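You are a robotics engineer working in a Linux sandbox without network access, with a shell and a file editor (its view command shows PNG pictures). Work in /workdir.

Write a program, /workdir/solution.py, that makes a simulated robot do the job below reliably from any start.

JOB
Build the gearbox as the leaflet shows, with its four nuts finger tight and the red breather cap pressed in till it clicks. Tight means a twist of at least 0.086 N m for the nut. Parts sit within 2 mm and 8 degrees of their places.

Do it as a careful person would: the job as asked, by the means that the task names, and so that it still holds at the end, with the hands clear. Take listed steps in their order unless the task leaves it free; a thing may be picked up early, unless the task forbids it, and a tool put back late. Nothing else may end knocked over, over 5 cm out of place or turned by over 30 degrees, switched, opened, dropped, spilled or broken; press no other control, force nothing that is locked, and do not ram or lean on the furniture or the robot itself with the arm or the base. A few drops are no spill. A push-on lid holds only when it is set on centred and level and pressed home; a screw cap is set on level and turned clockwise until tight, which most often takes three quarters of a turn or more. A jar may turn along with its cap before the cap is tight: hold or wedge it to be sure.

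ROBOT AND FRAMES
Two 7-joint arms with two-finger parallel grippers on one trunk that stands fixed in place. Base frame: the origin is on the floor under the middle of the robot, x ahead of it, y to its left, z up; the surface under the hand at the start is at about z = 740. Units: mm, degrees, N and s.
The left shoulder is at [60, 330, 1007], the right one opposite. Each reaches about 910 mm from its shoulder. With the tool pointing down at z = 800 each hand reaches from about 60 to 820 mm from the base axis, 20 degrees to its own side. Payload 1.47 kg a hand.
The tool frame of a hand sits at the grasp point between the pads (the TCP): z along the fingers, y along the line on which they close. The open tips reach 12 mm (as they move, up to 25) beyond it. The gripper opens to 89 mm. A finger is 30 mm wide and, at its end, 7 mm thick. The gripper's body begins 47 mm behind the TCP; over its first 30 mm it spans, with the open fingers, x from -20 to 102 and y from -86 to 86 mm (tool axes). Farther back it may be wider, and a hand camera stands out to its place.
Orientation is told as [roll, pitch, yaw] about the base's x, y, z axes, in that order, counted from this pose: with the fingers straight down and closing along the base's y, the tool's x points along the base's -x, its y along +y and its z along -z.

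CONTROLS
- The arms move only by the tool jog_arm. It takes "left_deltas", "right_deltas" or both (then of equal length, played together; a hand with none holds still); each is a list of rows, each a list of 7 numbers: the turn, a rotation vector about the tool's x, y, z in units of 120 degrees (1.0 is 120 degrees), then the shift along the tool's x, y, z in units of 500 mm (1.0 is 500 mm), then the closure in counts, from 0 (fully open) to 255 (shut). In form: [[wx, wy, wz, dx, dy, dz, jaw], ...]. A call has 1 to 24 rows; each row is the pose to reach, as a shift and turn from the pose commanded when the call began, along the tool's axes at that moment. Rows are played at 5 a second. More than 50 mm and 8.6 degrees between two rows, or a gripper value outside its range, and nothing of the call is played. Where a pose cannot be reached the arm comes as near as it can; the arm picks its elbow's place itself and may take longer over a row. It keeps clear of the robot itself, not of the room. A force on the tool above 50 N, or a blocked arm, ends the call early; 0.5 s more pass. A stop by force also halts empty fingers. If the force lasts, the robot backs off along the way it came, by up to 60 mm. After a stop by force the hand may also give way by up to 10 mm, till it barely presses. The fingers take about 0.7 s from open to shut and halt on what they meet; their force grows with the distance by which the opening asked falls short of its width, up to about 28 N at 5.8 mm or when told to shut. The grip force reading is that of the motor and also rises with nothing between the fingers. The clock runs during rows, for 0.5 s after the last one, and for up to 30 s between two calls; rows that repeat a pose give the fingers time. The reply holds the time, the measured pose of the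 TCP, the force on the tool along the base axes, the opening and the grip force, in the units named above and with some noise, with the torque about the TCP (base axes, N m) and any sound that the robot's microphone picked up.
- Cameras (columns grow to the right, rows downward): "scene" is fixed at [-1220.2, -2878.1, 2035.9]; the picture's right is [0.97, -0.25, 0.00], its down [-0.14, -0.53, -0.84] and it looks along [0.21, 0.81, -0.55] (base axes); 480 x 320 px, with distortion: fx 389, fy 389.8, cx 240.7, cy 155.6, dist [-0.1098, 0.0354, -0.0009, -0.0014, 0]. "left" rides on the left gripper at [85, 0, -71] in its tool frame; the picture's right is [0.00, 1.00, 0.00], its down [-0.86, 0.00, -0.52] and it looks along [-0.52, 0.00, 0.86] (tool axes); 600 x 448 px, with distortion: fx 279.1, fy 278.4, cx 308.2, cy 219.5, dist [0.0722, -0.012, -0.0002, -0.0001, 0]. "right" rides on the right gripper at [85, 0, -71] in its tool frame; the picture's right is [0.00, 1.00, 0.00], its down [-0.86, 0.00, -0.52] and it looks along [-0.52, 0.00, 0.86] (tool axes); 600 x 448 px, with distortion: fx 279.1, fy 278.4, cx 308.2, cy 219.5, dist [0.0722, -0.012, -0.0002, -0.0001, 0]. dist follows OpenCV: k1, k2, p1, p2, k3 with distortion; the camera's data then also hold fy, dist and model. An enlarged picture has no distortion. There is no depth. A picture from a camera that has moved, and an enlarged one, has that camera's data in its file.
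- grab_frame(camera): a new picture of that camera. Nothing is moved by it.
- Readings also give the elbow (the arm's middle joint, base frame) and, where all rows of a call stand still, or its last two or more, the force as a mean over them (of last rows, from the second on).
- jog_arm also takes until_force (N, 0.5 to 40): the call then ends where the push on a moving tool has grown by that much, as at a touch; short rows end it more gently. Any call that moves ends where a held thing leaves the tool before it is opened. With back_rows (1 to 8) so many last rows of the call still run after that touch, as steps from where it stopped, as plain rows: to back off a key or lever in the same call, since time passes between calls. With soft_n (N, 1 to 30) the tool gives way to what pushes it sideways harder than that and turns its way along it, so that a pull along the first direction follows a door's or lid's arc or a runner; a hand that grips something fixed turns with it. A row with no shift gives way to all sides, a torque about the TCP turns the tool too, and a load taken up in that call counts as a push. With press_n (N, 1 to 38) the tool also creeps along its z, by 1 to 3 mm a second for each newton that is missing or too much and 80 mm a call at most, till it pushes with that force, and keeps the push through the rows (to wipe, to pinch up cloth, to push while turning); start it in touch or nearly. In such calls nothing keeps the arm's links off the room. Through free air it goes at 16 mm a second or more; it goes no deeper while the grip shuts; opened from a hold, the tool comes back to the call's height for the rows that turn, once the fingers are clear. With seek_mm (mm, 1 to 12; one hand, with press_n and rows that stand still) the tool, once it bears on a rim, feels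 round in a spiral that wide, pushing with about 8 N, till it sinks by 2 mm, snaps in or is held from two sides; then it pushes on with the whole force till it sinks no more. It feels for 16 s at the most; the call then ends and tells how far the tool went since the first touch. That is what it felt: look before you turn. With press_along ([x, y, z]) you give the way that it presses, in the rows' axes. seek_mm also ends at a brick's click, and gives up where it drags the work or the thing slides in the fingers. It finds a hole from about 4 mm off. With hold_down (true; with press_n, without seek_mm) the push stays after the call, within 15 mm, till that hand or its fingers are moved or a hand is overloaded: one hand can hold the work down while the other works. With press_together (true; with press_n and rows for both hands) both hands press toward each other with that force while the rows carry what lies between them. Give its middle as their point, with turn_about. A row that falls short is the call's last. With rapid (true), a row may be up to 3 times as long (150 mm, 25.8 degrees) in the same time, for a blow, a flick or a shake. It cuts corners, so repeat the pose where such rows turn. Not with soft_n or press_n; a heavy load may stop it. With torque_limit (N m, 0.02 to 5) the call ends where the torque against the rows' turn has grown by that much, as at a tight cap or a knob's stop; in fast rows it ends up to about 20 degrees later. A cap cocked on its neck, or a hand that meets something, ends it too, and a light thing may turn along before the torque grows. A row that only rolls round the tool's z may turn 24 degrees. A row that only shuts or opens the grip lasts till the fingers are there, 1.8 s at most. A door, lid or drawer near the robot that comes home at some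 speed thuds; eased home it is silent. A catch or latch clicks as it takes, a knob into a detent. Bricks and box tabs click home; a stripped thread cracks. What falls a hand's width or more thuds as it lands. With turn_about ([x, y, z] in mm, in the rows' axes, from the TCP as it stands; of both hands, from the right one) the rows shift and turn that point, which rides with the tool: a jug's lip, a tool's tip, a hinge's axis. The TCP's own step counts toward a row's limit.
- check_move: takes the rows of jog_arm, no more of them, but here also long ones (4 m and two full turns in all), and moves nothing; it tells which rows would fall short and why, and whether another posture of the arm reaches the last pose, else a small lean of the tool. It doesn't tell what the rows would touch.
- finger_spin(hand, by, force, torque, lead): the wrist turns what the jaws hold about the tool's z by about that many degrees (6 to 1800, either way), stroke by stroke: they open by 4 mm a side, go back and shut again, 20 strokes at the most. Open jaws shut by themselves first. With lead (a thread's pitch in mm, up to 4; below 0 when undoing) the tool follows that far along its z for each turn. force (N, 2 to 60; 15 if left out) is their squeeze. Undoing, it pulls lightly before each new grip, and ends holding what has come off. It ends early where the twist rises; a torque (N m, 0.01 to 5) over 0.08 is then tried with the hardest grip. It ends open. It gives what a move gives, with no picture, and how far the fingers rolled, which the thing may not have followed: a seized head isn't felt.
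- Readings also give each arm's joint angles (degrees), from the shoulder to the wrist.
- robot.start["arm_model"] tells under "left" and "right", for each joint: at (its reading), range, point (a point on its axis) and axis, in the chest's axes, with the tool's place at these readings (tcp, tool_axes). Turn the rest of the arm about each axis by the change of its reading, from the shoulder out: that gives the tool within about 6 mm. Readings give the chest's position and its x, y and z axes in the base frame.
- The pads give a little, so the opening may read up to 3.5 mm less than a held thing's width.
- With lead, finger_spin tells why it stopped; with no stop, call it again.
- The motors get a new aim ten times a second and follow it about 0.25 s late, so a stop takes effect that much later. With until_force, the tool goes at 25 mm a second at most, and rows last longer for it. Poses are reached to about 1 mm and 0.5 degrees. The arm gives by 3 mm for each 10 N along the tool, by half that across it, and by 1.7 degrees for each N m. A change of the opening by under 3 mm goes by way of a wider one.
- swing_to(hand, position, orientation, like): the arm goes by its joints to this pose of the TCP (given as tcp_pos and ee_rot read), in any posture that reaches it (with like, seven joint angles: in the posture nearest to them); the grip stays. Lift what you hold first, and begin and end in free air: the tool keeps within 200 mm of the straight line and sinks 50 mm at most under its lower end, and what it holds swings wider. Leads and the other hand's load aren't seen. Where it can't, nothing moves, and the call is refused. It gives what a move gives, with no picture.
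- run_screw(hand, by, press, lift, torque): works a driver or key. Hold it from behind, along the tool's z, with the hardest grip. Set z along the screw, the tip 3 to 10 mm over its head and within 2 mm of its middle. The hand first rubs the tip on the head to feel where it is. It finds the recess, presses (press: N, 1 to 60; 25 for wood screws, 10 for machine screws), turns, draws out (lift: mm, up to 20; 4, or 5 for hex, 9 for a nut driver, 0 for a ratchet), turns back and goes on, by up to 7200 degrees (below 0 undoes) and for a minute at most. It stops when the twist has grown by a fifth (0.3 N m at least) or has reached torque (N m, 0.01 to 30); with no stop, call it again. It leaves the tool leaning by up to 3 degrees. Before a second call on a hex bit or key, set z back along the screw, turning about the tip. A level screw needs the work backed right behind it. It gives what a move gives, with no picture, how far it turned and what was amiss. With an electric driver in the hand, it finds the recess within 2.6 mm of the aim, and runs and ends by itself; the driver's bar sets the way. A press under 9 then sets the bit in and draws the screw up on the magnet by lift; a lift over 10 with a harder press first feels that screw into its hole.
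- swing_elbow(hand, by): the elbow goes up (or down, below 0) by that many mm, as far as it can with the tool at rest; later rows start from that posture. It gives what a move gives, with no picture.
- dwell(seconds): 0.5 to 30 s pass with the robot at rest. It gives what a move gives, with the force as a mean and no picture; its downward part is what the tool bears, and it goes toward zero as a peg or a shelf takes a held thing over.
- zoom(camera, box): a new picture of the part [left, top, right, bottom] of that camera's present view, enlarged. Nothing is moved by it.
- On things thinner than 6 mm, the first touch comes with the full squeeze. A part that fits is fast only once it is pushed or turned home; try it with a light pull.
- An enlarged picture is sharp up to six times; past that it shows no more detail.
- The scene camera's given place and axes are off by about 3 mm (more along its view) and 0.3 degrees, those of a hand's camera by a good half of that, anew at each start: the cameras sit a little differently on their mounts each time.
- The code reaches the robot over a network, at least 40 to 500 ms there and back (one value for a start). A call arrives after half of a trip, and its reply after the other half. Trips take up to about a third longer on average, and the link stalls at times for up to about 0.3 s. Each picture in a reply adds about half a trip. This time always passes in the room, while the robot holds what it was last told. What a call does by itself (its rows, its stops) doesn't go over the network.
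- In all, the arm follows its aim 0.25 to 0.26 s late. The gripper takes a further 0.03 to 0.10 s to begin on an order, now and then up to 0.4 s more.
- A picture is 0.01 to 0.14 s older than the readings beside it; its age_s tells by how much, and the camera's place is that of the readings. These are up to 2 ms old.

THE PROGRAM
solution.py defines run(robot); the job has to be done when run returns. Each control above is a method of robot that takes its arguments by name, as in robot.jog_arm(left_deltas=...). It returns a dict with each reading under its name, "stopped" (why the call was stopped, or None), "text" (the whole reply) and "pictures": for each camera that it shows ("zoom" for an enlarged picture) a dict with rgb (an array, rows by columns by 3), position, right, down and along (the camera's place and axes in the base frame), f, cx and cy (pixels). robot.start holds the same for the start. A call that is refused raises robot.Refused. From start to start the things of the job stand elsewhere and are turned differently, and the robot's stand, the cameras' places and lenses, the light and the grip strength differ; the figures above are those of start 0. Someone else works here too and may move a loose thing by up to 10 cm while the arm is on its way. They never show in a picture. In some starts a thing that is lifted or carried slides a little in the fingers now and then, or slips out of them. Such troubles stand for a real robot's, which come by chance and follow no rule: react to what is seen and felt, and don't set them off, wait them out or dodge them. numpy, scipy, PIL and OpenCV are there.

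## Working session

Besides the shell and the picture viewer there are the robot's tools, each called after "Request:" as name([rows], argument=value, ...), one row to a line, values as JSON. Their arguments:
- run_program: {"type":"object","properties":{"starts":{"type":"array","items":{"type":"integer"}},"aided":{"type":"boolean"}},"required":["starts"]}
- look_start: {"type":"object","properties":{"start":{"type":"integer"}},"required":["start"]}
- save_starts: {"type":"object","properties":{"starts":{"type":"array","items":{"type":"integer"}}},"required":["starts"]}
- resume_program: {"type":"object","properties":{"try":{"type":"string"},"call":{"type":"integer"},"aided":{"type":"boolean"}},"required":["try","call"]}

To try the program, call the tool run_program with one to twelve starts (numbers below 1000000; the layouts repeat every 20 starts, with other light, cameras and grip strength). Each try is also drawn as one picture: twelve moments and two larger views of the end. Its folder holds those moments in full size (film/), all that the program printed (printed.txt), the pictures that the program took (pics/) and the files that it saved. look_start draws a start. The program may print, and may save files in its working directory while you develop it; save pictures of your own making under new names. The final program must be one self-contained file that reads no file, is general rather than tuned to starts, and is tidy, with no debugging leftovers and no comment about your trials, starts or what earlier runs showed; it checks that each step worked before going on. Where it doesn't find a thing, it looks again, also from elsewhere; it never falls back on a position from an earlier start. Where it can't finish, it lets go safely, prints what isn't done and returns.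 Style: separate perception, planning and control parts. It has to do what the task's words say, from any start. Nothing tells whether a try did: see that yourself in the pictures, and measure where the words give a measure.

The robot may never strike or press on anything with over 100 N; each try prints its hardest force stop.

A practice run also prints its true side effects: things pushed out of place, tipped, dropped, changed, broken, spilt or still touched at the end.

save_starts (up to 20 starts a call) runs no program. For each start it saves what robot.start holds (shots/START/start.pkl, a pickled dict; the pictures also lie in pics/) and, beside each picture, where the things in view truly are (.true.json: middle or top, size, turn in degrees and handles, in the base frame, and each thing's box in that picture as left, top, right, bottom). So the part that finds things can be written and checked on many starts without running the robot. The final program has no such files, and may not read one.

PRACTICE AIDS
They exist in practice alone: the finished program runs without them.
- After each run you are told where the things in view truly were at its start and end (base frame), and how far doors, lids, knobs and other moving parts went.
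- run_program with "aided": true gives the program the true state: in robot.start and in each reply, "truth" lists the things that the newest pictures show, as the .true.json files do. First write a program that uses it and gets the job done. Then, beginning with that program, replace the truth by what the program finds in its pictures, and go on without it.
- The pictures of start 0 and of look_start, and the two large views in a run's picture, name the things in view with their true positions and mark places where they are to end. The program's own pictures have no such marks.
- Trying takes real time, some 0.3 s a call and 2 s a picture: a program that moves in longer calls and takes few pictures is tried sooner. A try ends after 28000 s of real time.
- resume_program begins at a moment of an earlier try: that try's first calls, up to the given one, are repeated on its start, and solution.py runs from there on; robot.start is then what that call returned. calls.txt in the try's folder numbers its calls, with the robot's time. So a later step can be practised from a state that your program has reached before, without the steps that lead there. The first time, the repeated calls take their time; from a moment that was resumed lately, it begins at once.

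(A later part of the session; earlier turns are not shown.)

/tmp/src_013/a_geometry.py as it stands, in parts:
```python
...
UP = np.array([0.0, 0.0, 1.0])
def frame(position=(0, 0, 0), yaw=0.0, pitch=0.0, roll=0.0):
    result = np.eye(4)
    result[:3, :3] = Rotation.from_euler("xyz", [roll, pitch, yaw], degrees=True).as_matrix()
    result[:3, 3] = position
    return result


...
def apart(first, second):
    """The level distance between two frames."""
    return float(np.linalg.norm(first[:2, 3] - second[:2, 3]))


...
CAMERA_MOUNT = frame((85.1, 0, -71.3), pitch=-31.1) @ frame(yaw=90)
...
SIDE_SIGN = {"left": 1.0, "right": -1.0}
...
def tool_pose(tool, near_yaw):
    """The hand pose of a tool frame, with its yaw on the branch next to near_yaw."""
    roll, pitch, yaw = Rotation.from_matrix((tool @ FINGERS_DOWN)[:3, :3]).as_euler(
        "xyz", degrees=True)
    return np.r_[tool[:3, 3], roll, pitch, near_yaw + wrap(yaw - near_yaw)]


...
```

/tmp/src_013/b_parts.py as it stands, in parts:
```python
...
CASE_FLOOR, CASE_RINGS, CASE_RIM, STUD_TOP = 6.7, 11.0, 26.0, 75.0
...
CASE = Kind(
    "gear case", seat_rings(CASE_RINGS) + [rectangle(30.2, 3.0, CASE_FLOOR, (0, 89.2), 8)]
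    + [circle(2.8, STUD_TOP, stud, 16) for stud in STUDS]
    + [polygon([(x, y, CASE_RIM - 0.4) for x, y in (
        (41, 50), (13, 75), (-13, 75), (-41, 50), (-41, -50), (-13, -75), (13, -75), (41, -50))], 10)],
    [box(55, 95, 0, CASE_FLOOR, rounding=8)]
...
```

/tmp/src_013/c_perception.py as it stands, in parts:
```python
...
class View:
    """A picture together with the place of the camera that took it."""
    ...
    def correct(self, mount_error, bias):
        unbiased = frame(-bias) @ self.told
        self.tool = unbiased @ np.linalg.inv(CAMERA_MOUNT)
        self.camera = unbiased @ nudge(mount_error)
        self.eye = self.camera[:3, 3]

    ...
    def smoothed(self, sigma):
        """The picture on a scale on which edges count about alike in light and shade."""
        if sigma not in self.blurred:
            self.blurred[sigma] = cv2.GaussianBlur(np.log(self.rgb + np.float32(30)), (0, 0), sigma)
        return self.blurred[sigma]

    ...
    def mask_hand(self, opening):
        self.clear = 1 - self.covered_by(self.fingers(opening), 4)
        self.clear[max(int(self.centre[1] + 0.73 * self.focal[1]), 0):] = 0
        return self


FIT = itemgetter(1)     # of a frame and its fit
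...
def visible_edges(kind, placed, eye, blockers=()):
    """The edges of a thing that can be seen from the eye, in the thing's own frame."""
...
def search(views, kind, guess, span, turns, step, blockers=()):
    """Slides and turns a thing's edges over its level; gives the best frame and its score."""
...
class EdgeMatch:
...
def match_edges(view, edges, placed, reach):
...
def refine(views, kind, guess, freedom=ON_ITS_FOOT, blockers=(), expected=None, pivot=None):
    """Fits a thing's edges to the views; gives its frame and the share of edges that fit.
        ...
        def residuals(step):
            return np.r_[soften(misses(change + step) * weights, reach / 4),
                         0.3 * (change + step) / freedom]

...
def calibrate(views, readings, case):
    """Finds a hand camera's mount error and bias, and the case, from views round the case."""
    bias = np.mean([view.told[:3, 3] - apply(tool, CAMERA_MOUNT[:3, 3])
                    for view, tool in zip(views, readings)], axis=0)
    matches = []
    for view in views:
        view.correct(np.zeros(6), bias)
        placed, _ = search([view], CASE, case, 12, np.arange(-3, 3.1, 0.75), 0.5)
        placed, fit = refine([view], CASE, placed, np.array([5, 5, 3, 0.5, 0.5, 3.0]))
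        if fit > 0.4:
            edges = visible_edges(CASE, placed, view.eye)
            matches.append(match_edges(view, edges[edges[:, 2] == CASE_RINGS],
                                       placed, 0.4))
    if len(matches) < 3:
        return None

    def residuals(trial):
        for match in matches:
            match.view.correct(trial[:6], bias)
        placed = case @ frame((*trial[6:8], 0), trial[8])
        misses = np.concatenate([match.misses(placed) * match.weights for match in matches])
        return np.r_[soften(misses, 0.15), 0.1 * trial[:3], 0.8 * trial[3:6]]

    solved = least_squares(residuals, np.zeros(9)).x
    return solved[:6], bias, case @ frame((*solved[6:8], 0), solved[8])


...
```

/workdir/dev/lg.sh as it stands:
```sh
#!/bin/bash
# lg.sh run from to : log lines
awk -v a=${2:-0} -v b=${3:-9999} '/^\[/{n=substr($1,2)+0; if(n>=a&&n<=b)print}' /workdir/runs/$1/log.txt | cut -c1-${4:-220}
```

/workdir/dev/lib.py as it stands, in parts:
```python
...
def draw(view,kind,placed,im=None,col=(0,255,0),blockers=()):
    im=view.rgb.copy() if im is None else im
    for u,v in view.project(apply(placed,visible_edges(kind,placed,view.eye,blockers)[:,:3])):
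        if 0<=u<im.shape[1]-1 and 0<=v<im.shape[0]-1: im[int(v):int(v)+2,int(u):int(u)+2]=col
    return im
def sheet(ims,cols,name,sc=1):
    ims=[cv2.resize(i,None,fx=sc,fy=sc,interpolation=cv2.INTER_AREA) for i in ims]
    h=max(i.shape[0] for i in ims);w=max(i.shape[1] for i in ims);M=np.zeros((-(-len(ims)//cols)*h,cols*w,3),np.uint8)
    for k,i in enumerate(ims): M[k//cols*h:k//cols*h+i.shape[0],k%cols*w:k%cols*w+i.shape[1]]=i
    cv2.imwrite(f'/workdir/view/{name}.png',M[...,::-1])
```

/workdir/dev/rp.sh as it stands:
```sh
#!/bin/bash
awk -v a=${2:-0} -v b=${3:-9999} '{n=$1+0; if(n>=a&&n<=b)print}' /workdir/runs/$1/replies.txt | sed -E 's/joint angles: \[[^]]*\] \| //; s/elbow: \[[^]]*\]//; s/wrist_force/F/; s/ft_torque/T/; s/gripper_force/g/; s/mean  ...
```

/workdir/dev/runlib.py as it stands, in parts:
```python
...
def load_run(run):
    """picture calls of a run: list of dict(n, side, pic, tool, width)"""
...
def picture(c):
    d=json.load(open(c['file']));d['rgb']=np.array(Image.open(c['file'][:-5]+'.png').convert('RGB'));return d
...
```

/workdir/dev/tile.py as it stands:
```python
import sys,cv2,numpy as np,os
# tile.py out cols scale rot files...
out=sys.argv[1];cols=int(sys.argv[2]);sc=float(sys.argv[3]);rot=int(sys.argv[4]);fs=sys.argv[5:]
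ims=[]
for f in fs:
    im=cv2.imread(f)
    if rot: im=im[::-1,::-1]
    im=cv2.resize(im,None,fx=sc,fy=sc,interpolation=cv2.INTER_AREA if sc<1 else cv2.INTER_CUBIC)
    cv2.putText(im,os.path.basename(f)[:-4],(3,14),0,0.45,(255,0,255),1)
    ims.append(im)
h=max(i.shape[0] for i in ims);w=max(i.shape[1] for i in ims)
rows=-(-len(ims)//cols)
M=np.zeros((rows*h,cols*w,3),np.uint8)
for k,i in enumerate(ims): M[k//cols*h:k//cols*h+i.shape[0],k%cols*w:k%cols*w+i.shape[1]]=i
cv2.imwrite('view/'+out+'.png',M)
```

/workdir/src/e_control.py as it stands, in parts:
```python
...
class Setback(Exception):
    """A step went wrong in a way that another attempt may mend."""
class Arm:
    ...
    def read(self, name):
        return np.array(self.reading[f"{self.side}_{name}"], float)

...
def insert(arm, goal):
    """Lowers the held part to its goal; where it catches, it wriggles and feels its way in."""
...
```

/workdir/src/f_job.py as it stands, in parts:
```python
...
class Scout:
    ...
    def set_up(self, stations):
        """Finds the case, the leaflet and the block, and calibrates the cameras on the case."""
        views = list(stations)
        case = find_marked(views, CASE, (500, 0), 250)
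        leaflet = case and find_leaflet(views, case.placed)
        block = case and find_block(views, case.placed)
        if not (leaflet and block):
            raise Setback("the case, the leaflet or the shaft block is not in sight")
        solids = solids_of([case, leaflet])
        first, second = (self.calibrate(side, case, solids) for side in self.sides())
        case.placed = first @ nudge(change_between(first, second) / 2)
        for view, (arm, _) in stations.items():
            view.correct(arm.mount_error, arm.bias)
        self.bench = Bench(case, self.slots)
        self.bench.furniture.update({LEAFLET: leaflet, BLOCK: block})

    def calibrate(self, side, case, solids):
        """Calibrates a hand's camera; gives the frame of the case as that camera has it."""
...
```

```bash
cd /workdir && for s in 41 46 53 49; do echo == $s; grep -B7 "SETBACK upper" runs/016_start$s/log.txt | grep -E "plan|gripped|held|carry|SETBACK|put down" | sed 's/ w[0-9]* c[0-9]*//' | cut -c1-170; done
```

```text
== 41
[337 876s] plan ball bearing right [ 419.47 -179.8   767.82    0.      0.   -110.07] 42.0 30.83 direct
[339 880s] plan ball bearing right [ 419.62 -180.33  767.82    0.     -0.   -113.21] 42.0 30.83 direct
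[342 892s] gripped ball bearing 29.7 27.7 [ 1.28 -0.57  0.08 -0.   -0.2   0.21]
[343 892s]    held [ 0.61 -0.08  0.   -0.01  0.04  0.  ] 0.92 [ 0.59 -0.08  0.02 -0.03  0.06  0.  ] 0.93
[344 896s] SETBACK upper output bearing the ball bearing slipped out of the fingers
[398 1027s] plan ball bearing right [ 426.27 -180.97  767.86    0.04   -0.23 -114.19] 42.0 30.87 direct
[400 1033s] plan ball bearing right [ 426.09 -181.07  767.86    0.04   -0.23 -112.3 ] 42.0 30.87 direct
[403 1044s] gripped ball bearing 29.4 27.8 [ 0.71  0.07  0.14 -0.24  0.03  0.  ]
[404 1044s]    held [ 0.38 -0.06  0.01 -0.01  0.17 -0.01] 0.91 [ 0.32 -0.05  0.07 -0.01  0.25  0.01] 0.91
[405 1049s] SETBACK upper output bearing the ball bearing slipped out of the fingers
== 46
[466 1196s] plan ball bearing right [ 648.77 -323.38  767.82    0.      0.   -141.97] 42.0 32.19 direct
[468 1201s] plan ball bearing right [ 647.6  -321.96  767.82   -0.     -0.   -140.22] 42.0 32.18 direct
[471 1212s] gripped ball bearing 29.8 27.9 [-0.3  -0.14  0.78  0.    0.2   0.02]
[472 1212s]    held [ 1.19 -0.1   0.   -0.03 -0.01 -0.01] 0.66 [-1.29 -0.46  1.39  0.1  -1.31  0.06] 0.73
[473 1217s] SETBACK upper output bearing the ball bearing slipped out of the fingers
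[527 1343s] plan ball bearing right [ 651.2  -327.54  769.75    0.31   -0.12 -149.9 ] 42.0 32.24 direct
[530 1355s] gripped ball bearing 29.9 27.8 [-0.1   0.04  0.45  0.19 -0.08 -0.1 ]
[531 1355s]    held [ 2.16 -0.41 -0.01  0.02 -0.48 -0.04] 0.59 [ 0.43 -0.56  0.85  0.08  1.05 -0.06] 0.91
[532 1360s] carry [599.62 -36.95 838.42  -0.     0.   -89.94] 29.43
[533 1364s] SETBACK upper output bearing the ball bearing slipped out of the fingers
== 53
[336 858s] plan ball bearing right [ 257.94 -358.61  766.32   -0.     -0.   -177.27] 42.0 19.31 RELAY 0>0
[338 873s] plan ball bearing right [ 239.7  -359.79  768.6    -0.     -5.   -175.79] 42.0 21.33 RELAY 0>0
[341 893s] gripped ball bearing 29.5 27.3 [ 0.2   0.69 -0.4   0.    0.1  -0.11]
[342 893s]    held [-0.39  0.21  0.01  0.01  0.22  0.24] 0.91 [-0.44  0.18  0.09  0.04  0.33  0.42] 0.91
[343 898s] SETBACK upper input bearing the ball bearing slipped out of the fingers
[453 1178s] plan ball bearing right [ 486.73 -447.02  767.82    0.      0.   -159.02] 42.0 30.03 direct
[455 1184s] plan ball bearing right [ 486.7  -447.36  767.82    0.     -0.   -158.68] 42.0 30.03 direct
[458 1194s] gripped ball bearing 30.1 28.4 [0.6  0.86 0.48 0.2  0.1  0.18]
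[459 1194s]    held [-0.75  0.25 -0.02  0.01 -0.13 -0.04] 0.87 [-0.4   0.25 -0.41  0.02  0.15 -0.07] 0.89
[460 1199s] SETBACK upper output bearing the ball bearing slipped out of the fingers
[511 1314s] plan ball bearing right [ 485.5  -445.64  767.45   -0.29   -0.11 -159.4 ] 42.0 30.05 direct
[513 1321s] plan ball bearing right [ 485.15 -445.77  767.46   -0.29   -0.1  -157.33] 42.0 30.04 direct
[516 1332s] gripped ball bearing 29.1 27.5 [ 1.05 -1.13  0.74 -0.01 -0.1  -0.07]
[517 1332s]    held [-0.24  0.24 -0.01 -0.05 -0.02 -0.01] 0.88 [-0.02  0.23 -0.26 -0.12  0.2  -0.02] 0.91
[518 1337s] SETBACK upper output bearing the ball bearing slipped out of the fingers
[569 1457s] plan ball bearing right [ 486.86 -447.06  767.76   -0.59   -0.03 -166.74] 42.0 30.05 direct
[571 1464s] plan ball bearing right [ 486.52 -447.2   767.76   -0.59   -0.01 -165.22] 42.0 30.05 direct
[574 1474s] gripped ball bearing 29.9 28.6 [ 0.18 -0.8  -0.36 -0.01 -0.19  0.02]
[575 1474s]    held [-0.08  0.23  0.   -0.06  0.08  0.01] 0.89 [-0.05  0.23 -0.05 -0.15  0.19  0.04] 0.89
[576 1479s] SETBACK upper output bearing the ball bearing slipped out of the fingers
== 49
[341 797s] plan ball bearing right [ 273.72 -323.6   767.82   -0.     -0.   -132.43] 42.0 36.99 direct
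[344 809s] gripped ball bearing 30.1 27.5 [-0.62 -0.1   0.48  0.    0.3   0.13]
[345 809s]    held [ 0.62 -0.18  0.01  0.02  0.15 -0.01] 0.87 [ 0.55 -0.17  0.09  0.03  0.21 -0.02] 0.88
[346 813s] SETBACK upper input bearing the ball bearing slipped out of the fingers
```

```bash
cd /workdir && grep -H SHORT runs/016*/log.txt | sed 's/ w[0-9]* c[0-9]*//; s/runs.016_start//; s/.log.txt//' | cut -c1-150; dev/lg.sh 016_start46 20 120 150 | grep -v move| head -12; ls runs/016_start46/pics/*.png | sed -n 14,19p
```

```text
41:[779 1999s] SHORT left [579.5   35.9  877.42  -0.5    0.5  129.8 ] [-1.2   0.8  -6.72  0.3  -0.3   0.  ]
42:[631 1449s] SHORT right [ 581.8  -14.6  877.3    0.1   -0.5 -130. ] [ 1.  -0.7 -7.5 -0.1  0.1  0. ]
43:[721 1679s] SHORT left [579.9   85.5  877.31  -0.4   -0.2  129.8 ] [-0.1   0.4  -7.11  0.    0.1   0.  ]
45:[793 1829s] SHORT left [481.3 -16.6 877.4   0.6  -0.3  49.1] [ 0.2 -0.2 -5.9 -0.1  0.1  0. ]
46:[932 2439s] SHORT left [631.8  -15.3  877.17   0.    -0.1  130.  ] [ 0.6   0.4  -7.37  0.    0.    0.  ]
47:[838 2079s] SHORT left [580.3  35.5 877.2   0.1  -0.1  50.2] [ 0.2  1.5 -7.3  0.   0.1 -0.1]
50:[618 1524s] SHORT right [ 427.4    34.1   877.31    0.4     0.2  -129.8 ] [-0.5   0.   -5.91 -0.2  -0.1  -0.6 ]
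51:[1175 2957s] SHORT left [ 480.6  -115.    877.17    0.     -0.1    49.8 ] [ 0.8   0.2  -7.27 -0.1   0.1   0.  ]
52:[637 1329s] SHORT left [580.2  -64.7  877.25   0.    -0.4   49.8 ] [-0.3   0.1  -7.95  0.    0.    0.  ]
[27 46s w68 c2] marked gear case 0.76 [np.float32(0.24330357), np.float32(0.0)] [600.8   1.2 740. ] 0.0
[27 46s w69 c3] leaflet 0.61 [ 840.8 -106.8  740. ] 10.0
[27 46s w70 c3] block 0.78 [483.04 259.9  740.  ] 0.0
[39 77s w121 c5] SETBACK lower input bearing the right camera doesn't show the case clearly
[62 114s w194 c6] marked gear case 0.76 [np.float32(0.26015624), np.float32(0.0)] [600.   -0.4 740. ] 0.0
[62 114s w196 c8] leaflet 0.56 [ 840.  -100.4  740. ] 10.0
[62 114s w198 c9] block 0.8 [482.32 259.76 740.  ] 0.0
[74 146s w252 c10] SETBACK lower input bearing the right camera doesn't show the case clearly
[97 201s w729 c42] marked gear case 0.76 [np.float32(0.3236607), np.float32(0.0)] [600.88   0.4  740.  ] 0.75
[97 201s w730 c43] leaflet 0.7 [ 840.25 -102.48  740.  ] 10.15
[97 201s w731 c43] block 0.8 [482.9 259.8 740. ] -0.5
[109 238s w781 c45] cal right [-0.21  1.8   6.43  0.01 -0.05  0.21] [-0.92  0.23 -0.25] [598.85  -2.24 740.  ] -0.16
runs/016_start46/pics/037_zoom.png
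runs/016_start46/pics/039_zoom.png
runs/016_start46/pics/042_zoom.png
runs/016_start46/pics/044_zoom.png
runs/016_start46/pics/047_zoom.png
runs/016_start46/pics/053_left.png
```

```bash
cd /workdir && grep -h " cal " runs/01[36]*/log.txt | cut -d']' -f2- | cut -c1-110 | awk '{print}' | sort -k2,2 | head -40; cat > /tmp/c46.py <<'E'
import sys; sys.path.insert(0,'/workdir/dev')
from runlib import *
R=[c for c in load_run('016_start46') if not c['wide']]
case=frame((600.8,1.2,740)); ims=[]
for c in R[:5]+R[10:15]:
    v=View(picture(c)).mask_hand(c['width']); v.correct(np.zeros(6),np.array([-.92,.23,-.25]))
    p0,s=search([v], CASE, case, 12, np.arange(-3, 3.1, 0.75), 0.5)
    p,f=refine([v], CASE, p0, np.array([5, 5, 3, 0.5, 0.5, 3.0]))
    print(c['n'],tool_pose(c['tool'],0),p0[:3,3],round(s,2),p[:3,3],round(f,2))
    im=draw(v,CASE,p); im[v.clear==0]//=2; ims.append(im)
sheet(ims[:6],3,'a',0.8)
E
python3 /tmp/c46.py
```

```text
 cal left [ 0.24 -1.51  3.45 -0.04  0.32 -0.  ] [ 0.16  0.42 -0.02] [549.97  99.99 740.  ] 0.12
 cal left [ 0.36 -0.56  2.04 -0.01 -0.12  0.14] [-0.5   0.09  0.2 ] [400.23 -50.61 740.  ] -0.06
 cal left [ 0.49  0.06  2.04  0.1  -0.21  0.  ] [0.36 0.06 0.27] [450.44  -0.16 740.  ] -0.02
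 cal left [ 1.02 -0.35  1.47 -0.07  0.12  0.01] [0.4  0.1  0.33] [599.96  -0.27 740.  ] -0.0
 cal left [ 1.2  -0.96 -2.21  0.03  0.06 -0.02] [0.13 0.46 0.05] [399.79  49.34 740.  ] 0.1
 cal left [ 1.24 -0.41 -1.58  0.18 -0.07 -0.27] [ 0.05 -0.31 -0.03] [549.82  50.18 740.  ] 0.07
 cal left [-0.25 -0.47 -0.96  0.17  0.25  0.27] [-0.04 -0.19 -0.12] [550.23 -50.07 740.  ] -0.06
 cal left [-0.25 -1.07  0.24  0.03 -0.03 -0.14] [ 0.36 -0.1   0.03] [399.47 -49.94 740.  ] -0.01
 cal left [-0.26 -0.71  3.76 -0.01  0.09  0.17] [-0.5   0.06  0.4 ] [600.13  99.75 740.  ] -0.05
 cal left [-0.57  0.64 -1.16 -0.18  0.01  0.03] [-0.21 -0.05  0.14] [550.16  49.98 740.  ] 0.0
 cal left [-0.69  0.24  2.29 -0.03 -0.05 -0.05] [ 0.17 -0.31  0.07] [550.37  -0.06 740.  ] 0.04
 cal left [-0.95 -2.62  3.11  0.01 -0.08 -0.01] [-0.19  0.49  0.25] [549.88  49.43 740.  ] -0.16
 cal left [-1.13 -0.59  2.94 -0.25 -0.    0.  ] [ 0.26 -0.01 -0.12] [500.06  49.68 740.  ] -0.01
 cal left [-1.24 -0.3  -0.94 -0.07  0.08 -0.18] [ 0.24 -0.11  0.08] [500.32 -50.1  740.  ] -0.07
 cal left [-2.25 -1.17  0.84  0.18 -0.08  0.13] [-0.02  0.3   0.11] [ 449.92 -100.2   740.  ] -0.05
 cal right [ 0.07  1.96 -1.37  0.06 -0.12  0.13] [-0.3  -1.01 -0.3 ] [549.82  49.67 740.  ] -0.04
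 cal right [ 0.33  2.32 -0.62  0.13 -0.07 -0.06] [ 1.02 -0.67 -0.29] [400.25 -50.41 740.  ] -0.02
 cal right [ 0.38  0.71 -0.99  0.05 -0.09 -0.22] [ 0.96 -0.01 -0.3 ] [550.16  50.04 740.  ] 0.01
 cal right [ 0.62 -0.15  3.94  0.1   0.13 -0.14] [-0.01  0.75 -0.36] [550.28   0.04 740.  ] -0.01
 cal right [ 0.69 -0.13  1.35 -0.07 -0.02 -0.12] [-0.62  0.79 -0.46] [500.25 -49.93 740.  ] 0.08
 cal right [ 0.86  1.51  3.    0.05 -0.01 -0.11] [ 0.71  0.33 -0.31] [550.19 -49.97 740.  ] 0.08
 cal right [ 0.9  -0.83 -2.6  -0.09  0.15 -0.01] [-0.28  0.62 -0.36] [399.48 -49.9  740.  ] 0.07
 cal right [ 0.95  1.15 -1.33 -0.07 -0.1  -0.09] [ 1.23 -0.19 -0.26] [600.02  99.93 740.  ] 0.09
 cal right [ 1.14 -0.97  0.99  0.17  0.18 -0.11] [-0.8   0.62 -0.39] [450.41  -0.16 740.  ] 0.06
 cal right [ 1.62 -3.53  1.78 -0.05  0.16 -0.12] [ 0.29  0.58 -0.41] [549.9   50.21 740.  ] -0.02
 cal right [ 3.46 -1.21  2.49 -0.21  0.22 -0.12] [-0.76  0.41 -0.28] [500.16  49.81 740.  ] 0.06
 cal right [-0.03 -0.08  3.29  0.08  0.07  0.1 ] [-0.18 -1.03 -0.37] [ 450.02 -100.09  740.  ] -0.01
 cal right [-0.21  1.8   6.43  0.01 -0.05  0.21] [-0.92  0.23 -0.25] [598.85  -2.24 740.  ] -0.16
 cal right [-0.82 -0.08 -1.63 -0.13  0.26 -0.09] [-0.61 -0.49 -0.42] [550.16  99.96 740.  ] 0.02
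 cal right [-1.08  0.95  2.3   0.29  0.17  0.02] [-0.75 -0.54 -0.24] [399.72  49.51 740.  ] -0.03
29 [600.5   1.3 870.2   0.    0.2 -13.9] [597.8  -1.8 740. ] 0.56 [597.95  -1.81 740.02] 0.4
31 [ 615.1   59.3  870.3   -0.2   -0.2 -103.3] [599.8  -0.8 740. ] 0.56 [600.31   2.35 744.88] 0.74
33 [ 579.4  -81.8  871.    -0.2    0.  -103.7] [598.8  -0.3 740. ] 0.37 [598.9   -0.22 739.53] 0.26
35 [ 600.2    2.   970.8   -0.2    0.  -103.7] [600.3   1.7 740. ] 0.65 [600.24   2.32 744.78] 0.77
37 [601.1   2.  869.8   0.1   0.1 166.8] [601.8  -2.8 740. ] 0.55 [601.47  -2.66 739.71] 0.37
99 [601.1   0.5 870.3  -0.1  -0.1 -13.6] [598.3  -1.8 740. ] 0.55 [598.19  -1.8  740.14] 0.38
101 [ 615.3   58.8  869.3   -0.1    0.1 -103.5] [599.8   0.2 740. ] 0.57 [599.97   1.65 742.06] 0.35
103 [ 581.2  -83.6  870.6   -0.1    0.1 -103.4] [598.3  -0.3 740. ] 0.36 [598.56  -0.13 739.2 ] 0.26
105 [ 600.5    0.1  970.5   -0.1    0.1 -103.4] [599.8   1.7 740. ] 0.65 [600.16   2.4  744.51] 0.75
107 [600.9   0.1 870.    0.1  -0.1 166.5] [601.3  -3.3 740. ] 0.55 [600.95  -2.98 739.  ] 0.37
```

View /workdir/view/a.png

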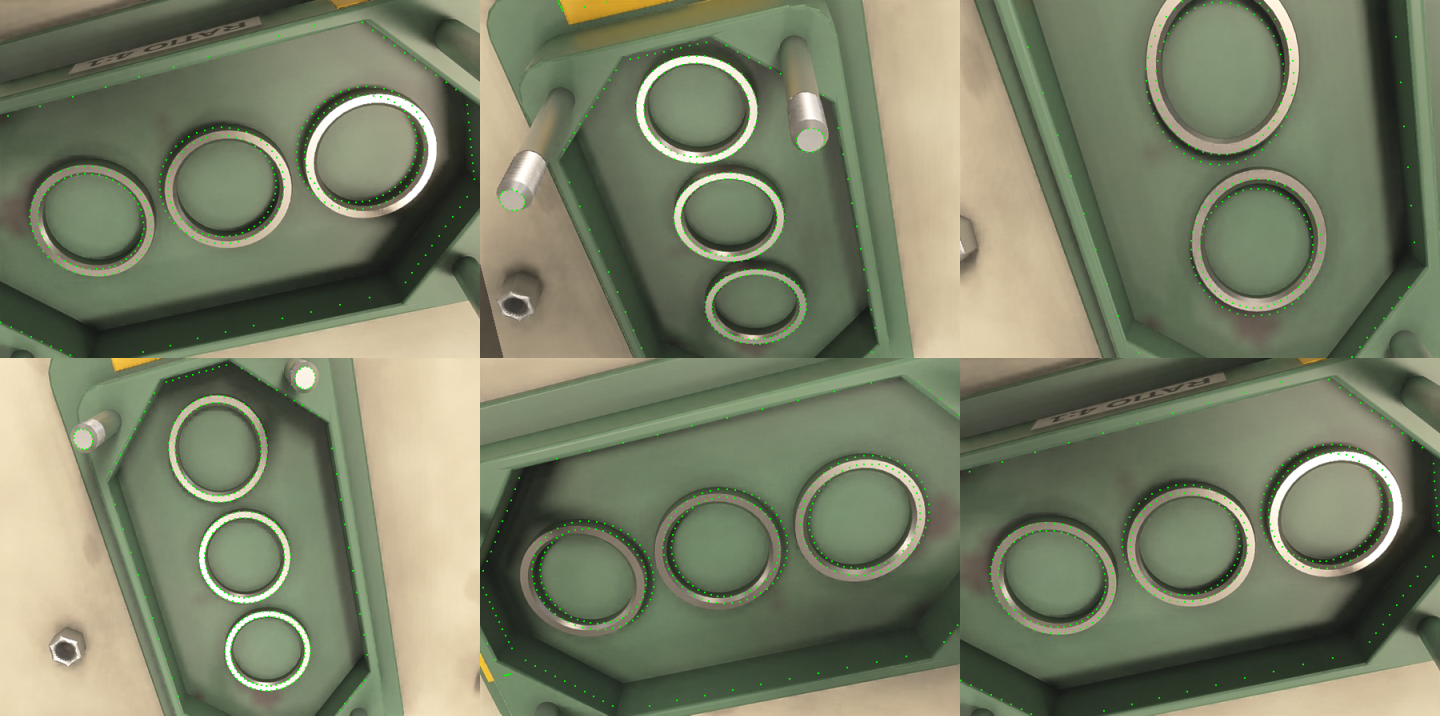

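```bash
cd /workdir && python3 - <<'E'
p='src/c_perception.py'; s=open(p).read()
a=s.index("    matches = []\n    for view in views:\n        view.correct(np.zeros(6), bias)"); b=s.index("    def residuals(trial):\n        for match in matches:")
s=s[:a]+'''
    def sightings(depth):
        for view in views:
            view.correct(np.r_[depth * UP, 0, 0, 0], bias)
        return [search([view], CASE, case, 14, np.arange(-2, 2.1), 0.6) for view in views]

    depth = max(np.arange(-9, 9.1, 3), key=lambda depth: sum(map(FIT, sightings(depth))))
    matches = []
    for view, (placed, _) in zip(views, sightings(depth)):
        placed, fit = refine([view], CASE, placed, np.array([5, 5, 3, 0.5, 0.5, 3.0]))
        note('   calview', depth, fit)  #dbg
        if fit > 0.5:
            edges = visible_edges(CASE, placed, view.eye)
            matches.append(match_edges(view, edges[edges[:, 2] == CASE_RINGS], placed, 0.4))
    if len(matches) < len(views) - 1:
        return None

'''+s[b:]
s=s.replace("""            self.blurred[sigma] = cv2.GaussianBlur(np.log(self.rgb + np.float32(30)), (0, 0), sigma)
""","""            levels = np.log(self.rgb + np.float32(30))
            self.blurred = {sigma: cv2.GaussianBlur(levels, (0, 0), sigma)}
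""")
open(p,'w').write(s)
p='src/f_job.py'; s=open(p).read()
s=s.replace("""        case.placed = first @ nudge""","""        if apart(first, second) > 1.2:
            raise Setback("the two cameras don't agree where the case is")
        case.placed = first @ nudge""")
open(p,'w').write(s)
E
cat > dev/test_cal.py <<'E'
from runlib import *
fits=[]
def note(*a): fits.append(a[1:])
rng=np.random.default_rng(1)
for run in sys.argv[1:]:
    run=os.path.basename(run)
    R=[c for c in load_run(run) if not c['wide']]
    l=[l for l in open(f'/workdir/runs/{run}/log.txt') if 'marked gear' in l][0]
    n=[float(x) for x in re.findall(r'-?\d+\.?\d*',l.split(')]')[1])]
    case=frame(n[:3],n[3])
    for side in SIDE_SIGN:
        cs=[c for c in R if c['side']==side][:5]; out=[]
        for extra in (np.zeros(3),rng.normal(size=3)*[2,2,3]):
            ps=[picture(c) for c in cs]
            for p in ps: p['position']=np.array(p['position'])-extra@np.array([p['right'],p['down'],p['along']])
            tools=[c['tool']@frame(-CAMERA_MOUNT[:3,:3]@extra) for c in cs]
            fits.clear(); t=time.time()
            r=calibrate([View(p).mask_hand(89) for p in ps],tools,case)
            out+= [fits[0][0],round(min(f for _,f in fits),2),*( (r[0][:3]-extra,r[2][:2,3]) if r else ['NONE']),'|']
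        print(run[-2:],side[0],*out,round(time.time()-t))
E
export OMP_NUM_THREADS=1; (python3 dev/test_cal.py runs/016_start4* > /tmp/a.txt &  python3 dev/test_cal.py runs/016_start5* runs/013* > /tmp/b.txt; wait); cat /tmp/a.txt /tmp/b.txt; python3 /tmp/m48.py | tail -1
```

```text
   calview 3.0 0.7281090021133423
   calview 3.0 0.7995371222496033
   calview 3.0 0.5276905298233032
   calview 3.0 0.7662821412086487
   calview 3.0 0.6665279269218445
   calview -3.0 0.7320197820663452
   calview -3.0 0.8095091581344604
   calview -3.0 0.5377777814865112
   calview -3.0 0.8054298758506775
   calview -3.0 0.6981476545333862
spot 243 10 7.9Traceback (most recent call last):
  File "/workdir/dev/test_cal.py", line 19, in <module>
    out+= [fits[0][0],round(min(f for _,f in fits),2),*( (r[0][:3]-extra,r[2][:2,3]) if r else ['NONE']),'|']
           ~~~~^^^
IndexError: list index out of range
Traceback (most recent call last):
  File "/workdir/dev/test_cal.py", line 19, in <module>
    out+= [fits[0][0],round(min(f for _,f in fits),2),*( (r[0][:3]-extra,r[2][:2,3]) if r else ['NONE']),'|']
           ~~~~^^^
IndexError: list index out of range
```

```bash
cd /workdir && dev/lg.sh 016_start51 200 700 230 | grep -vE " move |inspect|track|marked|block|heading" | sed 's/ w[0-9]* c[0-9]*//' | cut -c1-170
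```

```text
[203 478s] push home [ 0.8   0.19 -0.63  0.    0.   -0.11] [-0.7  0.1  4. ] False
[205 480s] verify lower output bearing [ 0.35 -0.29 -0.29  0.11  0.66 -3.21] fit 0.99
[205 480s] plan pinion shaft left [503.9  282.64 799.06   0.     0.   130.6 ] 23.8 6.42 direct
[209 490s] plan pinion shaft left [503.68 282.55 799.06   0.     0.   130.61] 23.8 6.42 direct
[212 502s] gripped pinion shaft 11.5 24.8 [ 0.12  0.25 -0.06  0.1   0.1  -0.11]
[213 502s]    held [ 0.06  0.33  0.01  0.05 -0.28 -0.57] 0.81 [ 0.32  0.33 -0.56  0.04 -1.13 -0.74] 0.82
[214 507s] carry [449.75 -52.19 805.76   0.     0.   174.25] 4.47
[217 517s] SETBACK pinion shaft something is in the way of the pinion shaft
[218 520s] carry [400.   260.   799.06   0.     0.   120.  ] 1.56
[220 529s] put down pinion shaft [ 1.54  1.02 31.79] 0.23 [-0.3  0.  -0.1]
[278 667s] SURVEYED 15 missing []
[278 667s] plan pinion shaft left [399.67 262.67 799.06  -0.     0.   138.52] 23.8 6.03 direct
[280 675s] plan pinion shaft left [399.81 262.8  799.06  -0.    -0.   139.08] 23.8 6.03 direct
[283 686s] gripped pinion shaft 11.7 24.7 [-0.61  0.6  -0.16  0.    0.   -0.08]
[284 686s]    held [-0.34  0.37  0.    0.1  -0.24 -0.46] 0.75 [ 0.36  0.37 -0.97  0.01 -1.25 -0.56] 0.78
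[285 691s] SETBACK pinion shaft the pinion shaft slipped out of the fingers
[338 806s] leads ['pinion shaft'] [[398.0, 260.0, 755.0], [446.0, 62.0, 755.0], [846.0, -567.0, 755.0], [677.0, -99.0, 755.0]]
[344 824s] study pinion shaft [397.89 260.42 755.  ] [397.34 261.45 782.5 ] 0.19 fit 0.87
[351 843s] closer pinion shaft [397.34 261.45 782.5 ] [397.2  261.62 782.58] 0.27 fit 0.8
[351 843s] SURVEYED 15 missing []
[351 843s] plan pinion shaft left [397.13 261.64 799.15  -0.19   0.18 113.7 ] 23.8 6.02 direct
[353 859s] plan pinion shaft left [397.3  261.35 799.15  -0.19   0.18 113.86] 23.8 6.02 direct
[356 876s] gripped pinion shaft 11.4 25.0 [ 0.1  -0.45 -0.25  0.09  0.32  0.04]
[357 876s]    held [-0.25  0.11  0.01  0.08 -0.38  0.58] 0.68 [-2.88  0.25 -0.63 -0.17 -4.72  0.11] 0.76
[358 881s] carry [450.03 -51.88 805.76   0.     0.   174.31] 4.47
[362 891s]    held [-0.    0.11  0.06 -0.18 -0.21  0.7 ] 0.69 [ 0.4   0.32 -0.49 -0.57 -0.83  0.48] 0.76
[364 899s] insert [-0.28 -0.6   0.52  0.1  -0.11 -0.27] [-0.3  0.4  0.8] False
[367 903s] verify pinion shaft [-0.38 -0.11  1.62  0.52  0.08 -0.99] fit 0.86
[367 903s] plan short shaft right [294.07 -50.89 804.06   0.    -0.   -88.66] 23.8 3.78 direct
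[371 917s] plan short shaft right [294.26 -50.85 804.06   0.    -0.   -87.15] 23.8 3.78 direct
[374 928s] gripped short shaft 12.2 25.1 [ 0.04  0.45  0.54 -0.1   0.3   0.15]
[375 928s]    held [ 0.27 -0.08 -0.   -0.03  0.1  -0.8 ] 0.71 [ 0.75 -0.08 -0.65 -0.08 -0.01 -1.49] 0.72
[376 935s] carry [449.93 -94.16 805.76   0.    -0.   -90.05] 2.16
[380 944s]    held [-0.01  0.01 -0.06  0.02 -0.15  0.33] 0.57 [ 0.41  0.01 -0.62  0.04 -0.67  0.32] 0.61
[382 953s] insert [ 0.19  0.58  0.47  0.11 -0.04 -0.27] [-1.  -1.7  1.9] False
[385 957s] verify short shaft [ 0.22  0.08  0.35 -0.22  0.13  1.14] fit 0.77
[385 957s] plan long shaft right [289.76 113.77 804.06  -0.    -0.   -88.31] 23.8 4.69 direct
[387 963s] plan long shaft right [289.77 113.89 804.06  -0.    -0.   -88.08] 23.8 4.69 direct
[390 972s] gripped long shaft 12.2 24.4 [ 0.13  0.21 -0.06  0.    0.1  -0.12]
[391 972s]    held [-0.01 -0.08 -0.   -0.01 -0.04 -0.74] 0.67 [ 0.49 -0.14 -1.43  0.12 -2.3   0.01] 0.7
[392 979s] carry [ 449.99 -135.94  805.76    0.     -0.    -90.01] 2.48
[396 989s]    held [-0.01  0.01 -0.06  0.04 -0.01  1.31] 0.7 [-0.06  0.02 -0.02  0.03  0.04  1.64] 0.73
[398 995s] insert [ 0.05  1.09  0.26  0.07 -0.14  0.07] [-0.7 -0.4  0.6] True
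[401 999s] verify long shaft [ 0.31 -0.45 -0.45 -0.12 -0.09  3.79] fit 0.77
[405 1003s] plan large gear right [ 480.31 -318.91  778.61    0.      0.    -97.06] 34.0 11.48 direct
[407 1010s] plan large gear right [ 480.04 -319.25  778.61    0.      0.    -97.05] 34.0 11.48 direct
[410 1020s] gripped large gear 21.4 24.9 [ 0.76 -0.05  1.19  0.1  -0.    0.05]
[411 1020s]    held [ 0.05 -0.15  0.01  0.03  0.27 -0.23] 0.83 [-0.43 -0.14  0.41 -0.13  0.58 -0.06] 0.88
[412 1025s] carry [450.06 -94.07 795.31   0.     0.   -95.13] 9.61
[416 1032s]    held [ 0.05  0.07  0.    0.02  0.04 -0.24] 0.84 [ 0.87  0.07 -0.87  0.05  0.27 -0.19] 0.84
[418 1042s] insert [ 0.55  0.09  0.39 -0.14 -0.09 -0.03] [-0.1  0.3 -2.9] True
[421 1046s] verify middle large gear [-0.46 -0.06  0.18 -0.17 -0.42  0.96] fit 0.92
[424 1050s] plan small gear right [ 290.04 -132.74  778.61   -0.      0.    -94.15] 34.0 9.92 direct
[426 1056s] plan small gear right [ 289.71 -132.93  778.61   -0.      0.    -94.34] 34.0 9.92 direct
[429 1067s] gripped small gear 21.6 24.9 [ 0.29 -0.57 -0.21  0.   -0.1   0.04]
[430 1067s]    held [-0.   -0.14  0.01 -0.01  0.02 -0.25] 0.75 [-1.14 -0.25  1.33  0.04  0.58  0.17] 0.82
[431 1072s] SETBACK small gear the small gear slipped out of the fingers
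[482 1187s] leads ['small gear'] [[353.0, -67.0, 755.0], [436.0, 77.0, 755.0], [839.0, -574.0, 755.0], [678.0, -155.0, 755.0], [676.0, -117.0, 755.0], [605.0, 229.0, 755.
[488 1203s] study small gear [352.76 -67.39 755.  ] [352.95 -67.73 750.46] 179.19 fit 0.62
[494 1224s] closer small gear [352.95 -67.73 750.46] [353.08 -68.02 750.59] 179.09 fit 0.65
[502 1245s] study small gear [436.06  76.85 755.  ] [477.32  89.64 801.89] 131.96 fit 0.47
[508 1265s] closer small gear [477.32  89.64 801.89] [479.27  86.07 796.31] 59.79 fit 0.42
[516 1289s] study small gear [ 289.9 -132.4  755. ] [ 245.66 -116.5   776.45] 54.21 fit 0.32
[523 1312s] study small gear [293.64 -18.75 753.  ] [353.16 -67.74 750.38] 179.19 fit 0.62
[529 1332s] closer small gear [353.16 -67.74 750.38] [352.76 -67.9  750.37] 179.15 fit 0.66
[535 1346s] study small gear [351.87  -4.   752.  ] [352.79 -67.77 750.51] 179.07 fit 0.61
[541 1366s] closer small gear [352.79 -67.77 750.51] [353.11 -67.91 750.46] 178.96 fit 0.64
[547 1382s] study small gear [ 678.19 -154.81  755.  ] [ 712.78 -175.46  809.75] 99.8 fit 0.52
[553 1405s] closer small gear [ 712.78 -175.46  809.75] [ 716.78 -175.93  812.41] 75.82 fit 0.6
[553 1405s] SURVEYED 12 missing []
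[556 1421s] plan small gear right [ 698.32 -175.01  825.57    4.67  -35.7    -8.29] 43.2 47.96 RELAY 76>0
[558 1438s] SETBACK small gear the fingers met something on the way to the small gear
[610 1556s] leads ['small gear'] [[353.0, -67.0, 755.0], [442.0, 67.0, 755.0], [677.0, -105.0, 755.0]]
[616 1571s] study small gear [352.93 -66.75 755.  ] [352.88 -67.71 750.31] 179.38 fit 0.66
[622 1587s] closer small gear [352.88 -67.71 750.31] [353.03 -67.96 750.47] 179.39 fit 0.62
[622 1587s] SURVEYED 11 missing []
[625 1600s] plan small gear right [340.95 -64.1  772.42  -0.39 -35.52 -16.95] 43.2 132.56 RELAY 179>85
[628 1619s] gripped small gear 31.6 25.4 [-0.75 -0.4   1.18  0.09  0.02  0.05]
[629 1619s]    held [-0.02 -0.12  0.   -0.04  0.38  0.38] 0.65 [-0.05 -0.11  0.04 -0.09  0.52  0.38] 0.67
[630 1623s] carry [580.   -12.86 766.41   0.    60.   -90.  ] 2.47
[634 1637s]    held [-0.37  0.04  0.35 -0.04  0.1  -0.04] 0.8 [-0.37  0.04  0.35 -0.04  0.1  -0.04] 0.8
[636 1644s] put down small gear [ 0.59 -0.01 -0.58] 85.13 [ 0.1 -0.1  1.1]
[647 1669s] study small gear [580.65  10.2  755.  ] [580.82   9.28 755.33] 90.63 fit 0.73
[653 1684s] closer small gear [580.82   9.28 755.33] [580.8    9.48 755.88] 90.56 fit 0.83
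[653 1684s] plan small gear right [581.12  17.1  774.61  -0.85  -5.56 -90.21] 43.2 29.86 RELAY 91>20
[658 1708s] gripped small gear 31.7 24.9 [-0.32 -0.2   0.79 -0.15 -0.14  0.11]
[659 1708s]    held [ 0.1   0.04 -0.01  0.03  0.03 -0.02] 0.82 [-1.19  0.19  1.47  0.03  0.57  0.01] 0.79
[660 1712s] carry [580.   -11.62 768.2   -0.    65.   -90.  ] 3.07
[663 1722s]    held [-1.3  -0.03  1.54  0.04  0.34 -0.26] 0.89 [-1.3  -0.03  1.54  0.04  0.34 -0.26] 0.89
[665 1730s] put down small gear [ 0.42  0.39 -2.1 ] 19.89 [ 0.4 -0.3  0.1]
[668 1736s] plan small gear right [ 580.38    3.88  778.61    0.      0.   -106.4 ] 34.0 11.35 direct
[670 1741s] plan small gear right [ 580.32    2.2   778.61    0.     -0.   -104.9 ] 34.0 11.34 direct
[673 1752s] gripped small gear 21.5 24.6 [-0.42  0.    0.19 -0.    0.1   0.2 ]
[674 1752s]    held [-0.15 -0.05 -0.    0.02  0.07 -0.1 ] 0.75 [ 0.36 -0.02 -0.56  0.06  1.42 -0.38] 0.78
[675 1757s] carry [450.13 -93.95 815.81   0.     0.   -91.84] 8.19
[679 1763s]    held [ 0.01  0.    0.05  0.03 -0.06 -0.67] 0.78 [-0.49  0.11  0.71 -0.01  0.26 -1.16] 0.83
[681 1772s] insert [-0.02 -0.15  0.05 -0.24  0.   -0.04] [ 0.2 -0.2  1. ] True
[684 1776s] verify small gear [-0.    0.02 -0.12 -0.01 -0.1  -0.08] fit 0.82
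[688 1780s] plan large gear right [ 442.88 -469.14  778.61   -0.      0.   -113.33] 34.0 10.54 direct
[690 1789s] plan large gear right [ 442.4  -468.95  778.61   -0.      0.   -113.41] 34.0 10.54 direct
[693 1799s] gripped large gear 21.5 25.4 [ 0.2   0.25  0.79 -0.1  -0.2  -0.19]
[694 1799s]    held [-0.37 -0.07  0.01 -0.06  0.43 -0.1 ] 0.86 [-0.73 -0.15  0.34 -0.12  0.59 -0.34] 0.89
[695 1805s] carry [ 449.81 -135.91  815.82    0.      0.    -95.24] 8.7
[696 1808s] SETBACK output large gear the large gear slipped out of the fingers
```

```bash
cd /workdir && dev/rp.sh 016_start51 215 221 420; grep -E "^(215|217|219|220) " runs/016_start51/replies.txt | grep -o "joint angles: [^|]*"; dev/lg.sh 016_start51 432 482 | grep "inspect nut" | cut -c1-140; python3 dev/tile.py a 3 0.7 0 $(dev/lg.sh 016_start51 432 482 | grep -E "inspect [a-z ]+\[ ?3[456][0-9.]+ +-[67]" | sed 's/\[\([0-9]*\).*/\1/' | while read n; do ls runs/016_start51/s${n}_insp*; done) runs/016_start51/s494_closer* runs/016_start51/s553_closer[01]*
```

```text
215 jog_arm {'left': (13, 255)} clock: 510.9 p: [449.5, -54.0, 909.4] r: [-0.1, 0.0, 174.1] F: [0.2, -0.9, -1.1] mF: [-0.17, 0.06, -0.67] T: [0.0, -0.01, 0.0] width: 9.3 g: 24.7  left joints allow a turn about the tool's z of: [250.0, -130.0]
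216 zoom {'camera': 'left', 'box': [248, 62, 525, 269]} 2.19 times; it has an f, cx and cy of its own
217 jog_arm {'left': (18, 255), 'until_force': 4} clock: 516.8 p: [451.1, -51.5, 838.1] r: [0.3, 0.5, 173.7] F: [0.6, -0.2, 0.3] T: [0.04, 0.03, -0.01] width: 9.3 g: 24.7  left joints allow a turn about the tool's z of: [250.0, -140.0] stopped in row 17 (left hand): the force on the tool changed by as much as was asked
218 jog_arm {'left': (8, 255)} clock: 519.6 p: [450.4, -51.2, 911.2] r: [0.2, 0.5, 173.7] F: [0.2, 0.1, -1.2] mF: [0.03, 0.04, -0.82] T: [-0.02, -0.01, 0.02] width: 9.3 g: 24.5  left joints allow a turn about the tool's z of: [250.0, -130.0]
219 jog_arm {'left': (12, 255)} clock: 523.6 p: [397.3, 259.9, 910.8] r: [-0.1, 0.3, 120.1] F: [0.4, -0.1, -0.9] mF: [-0.01, 0.27, -1.03] T: [0.01, -0.02, 0.02] width: 9.3 g: 25.3  left joints allow a turn about the tool's z of: [130.0, -270.0]
220 jog_arm {'left': (20, 255), 'until_force': 4} clock: 528.7 p: [401.7, 261.2, 830.8] r: [0.0, 0.2, 119.7] F: [-0.3, 0.0, -0.1] T: [-0.03, 0.02, 0.02] width: 9.3 g: 25.2  left joints allow a turn about the tool's z of: [120.0, -270.0] stopped in row 18 (left hand): the force on the tool changed by as much as was asked
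221 jog_arm {'left': (1, 210)} clock: 530.2 p: [401.8, 261.2, 830.8] r: [0.0, 0.3, 119.2] F: [0.8, 0.4, -0.1] mF: [0.05, -0.05, -0.09] T: [0.03, 0.02, 0.02] width: 15.9 g: 0.2  left joints allow a turn about the tool's z of: [120.0, -270.0]
joint angles: [14.2, 21.0, 34.5, 103.7, -13.7, 59.6, 48.1] 
joint angles: [15.8, 26.3, 31.5, 108.9, -18.0, 49.1, 50.2] 
joint angles: [-3.0, -21.2, 14.1, 147.2, 6.6, 53.3, -53.5] 
joint angles: [-3.4, -9.7, 15.1, 152.4, 4.5, 36.9, -52.4] 
[466 1150s w2151 c167] inspect nut [351.68 -68.67 740.  ] 51.25 moved [-1.08 -1.28] fit 0.58
[472 1161s w2169 c169] inspect nut [ 255.95 -371.06  740.  ] 64.76 moved [0.17 0.26] fit 0.67
[477 1174s w2183 c170] inspect nut [ 547.02 -168.84  740.  ] 52.03 moved [0.14 0.31] fit 0.73
[479 1179s w2190 c171] inspect nut [351.87  -4.   740.  ] 32.14 moved [-0.18  0.09] fit 0.69
[480 1179s w2194 c172] inspect nut [436.96  88.56 740.  ] 36.98 moved [ 0.9  11.71] fit 0.27
[482 1187s w2201 c173] inspect nut [ 334.22 -288.77  740.  ] 68.41 moved [-0.01 -0.14] fit 0.74
```

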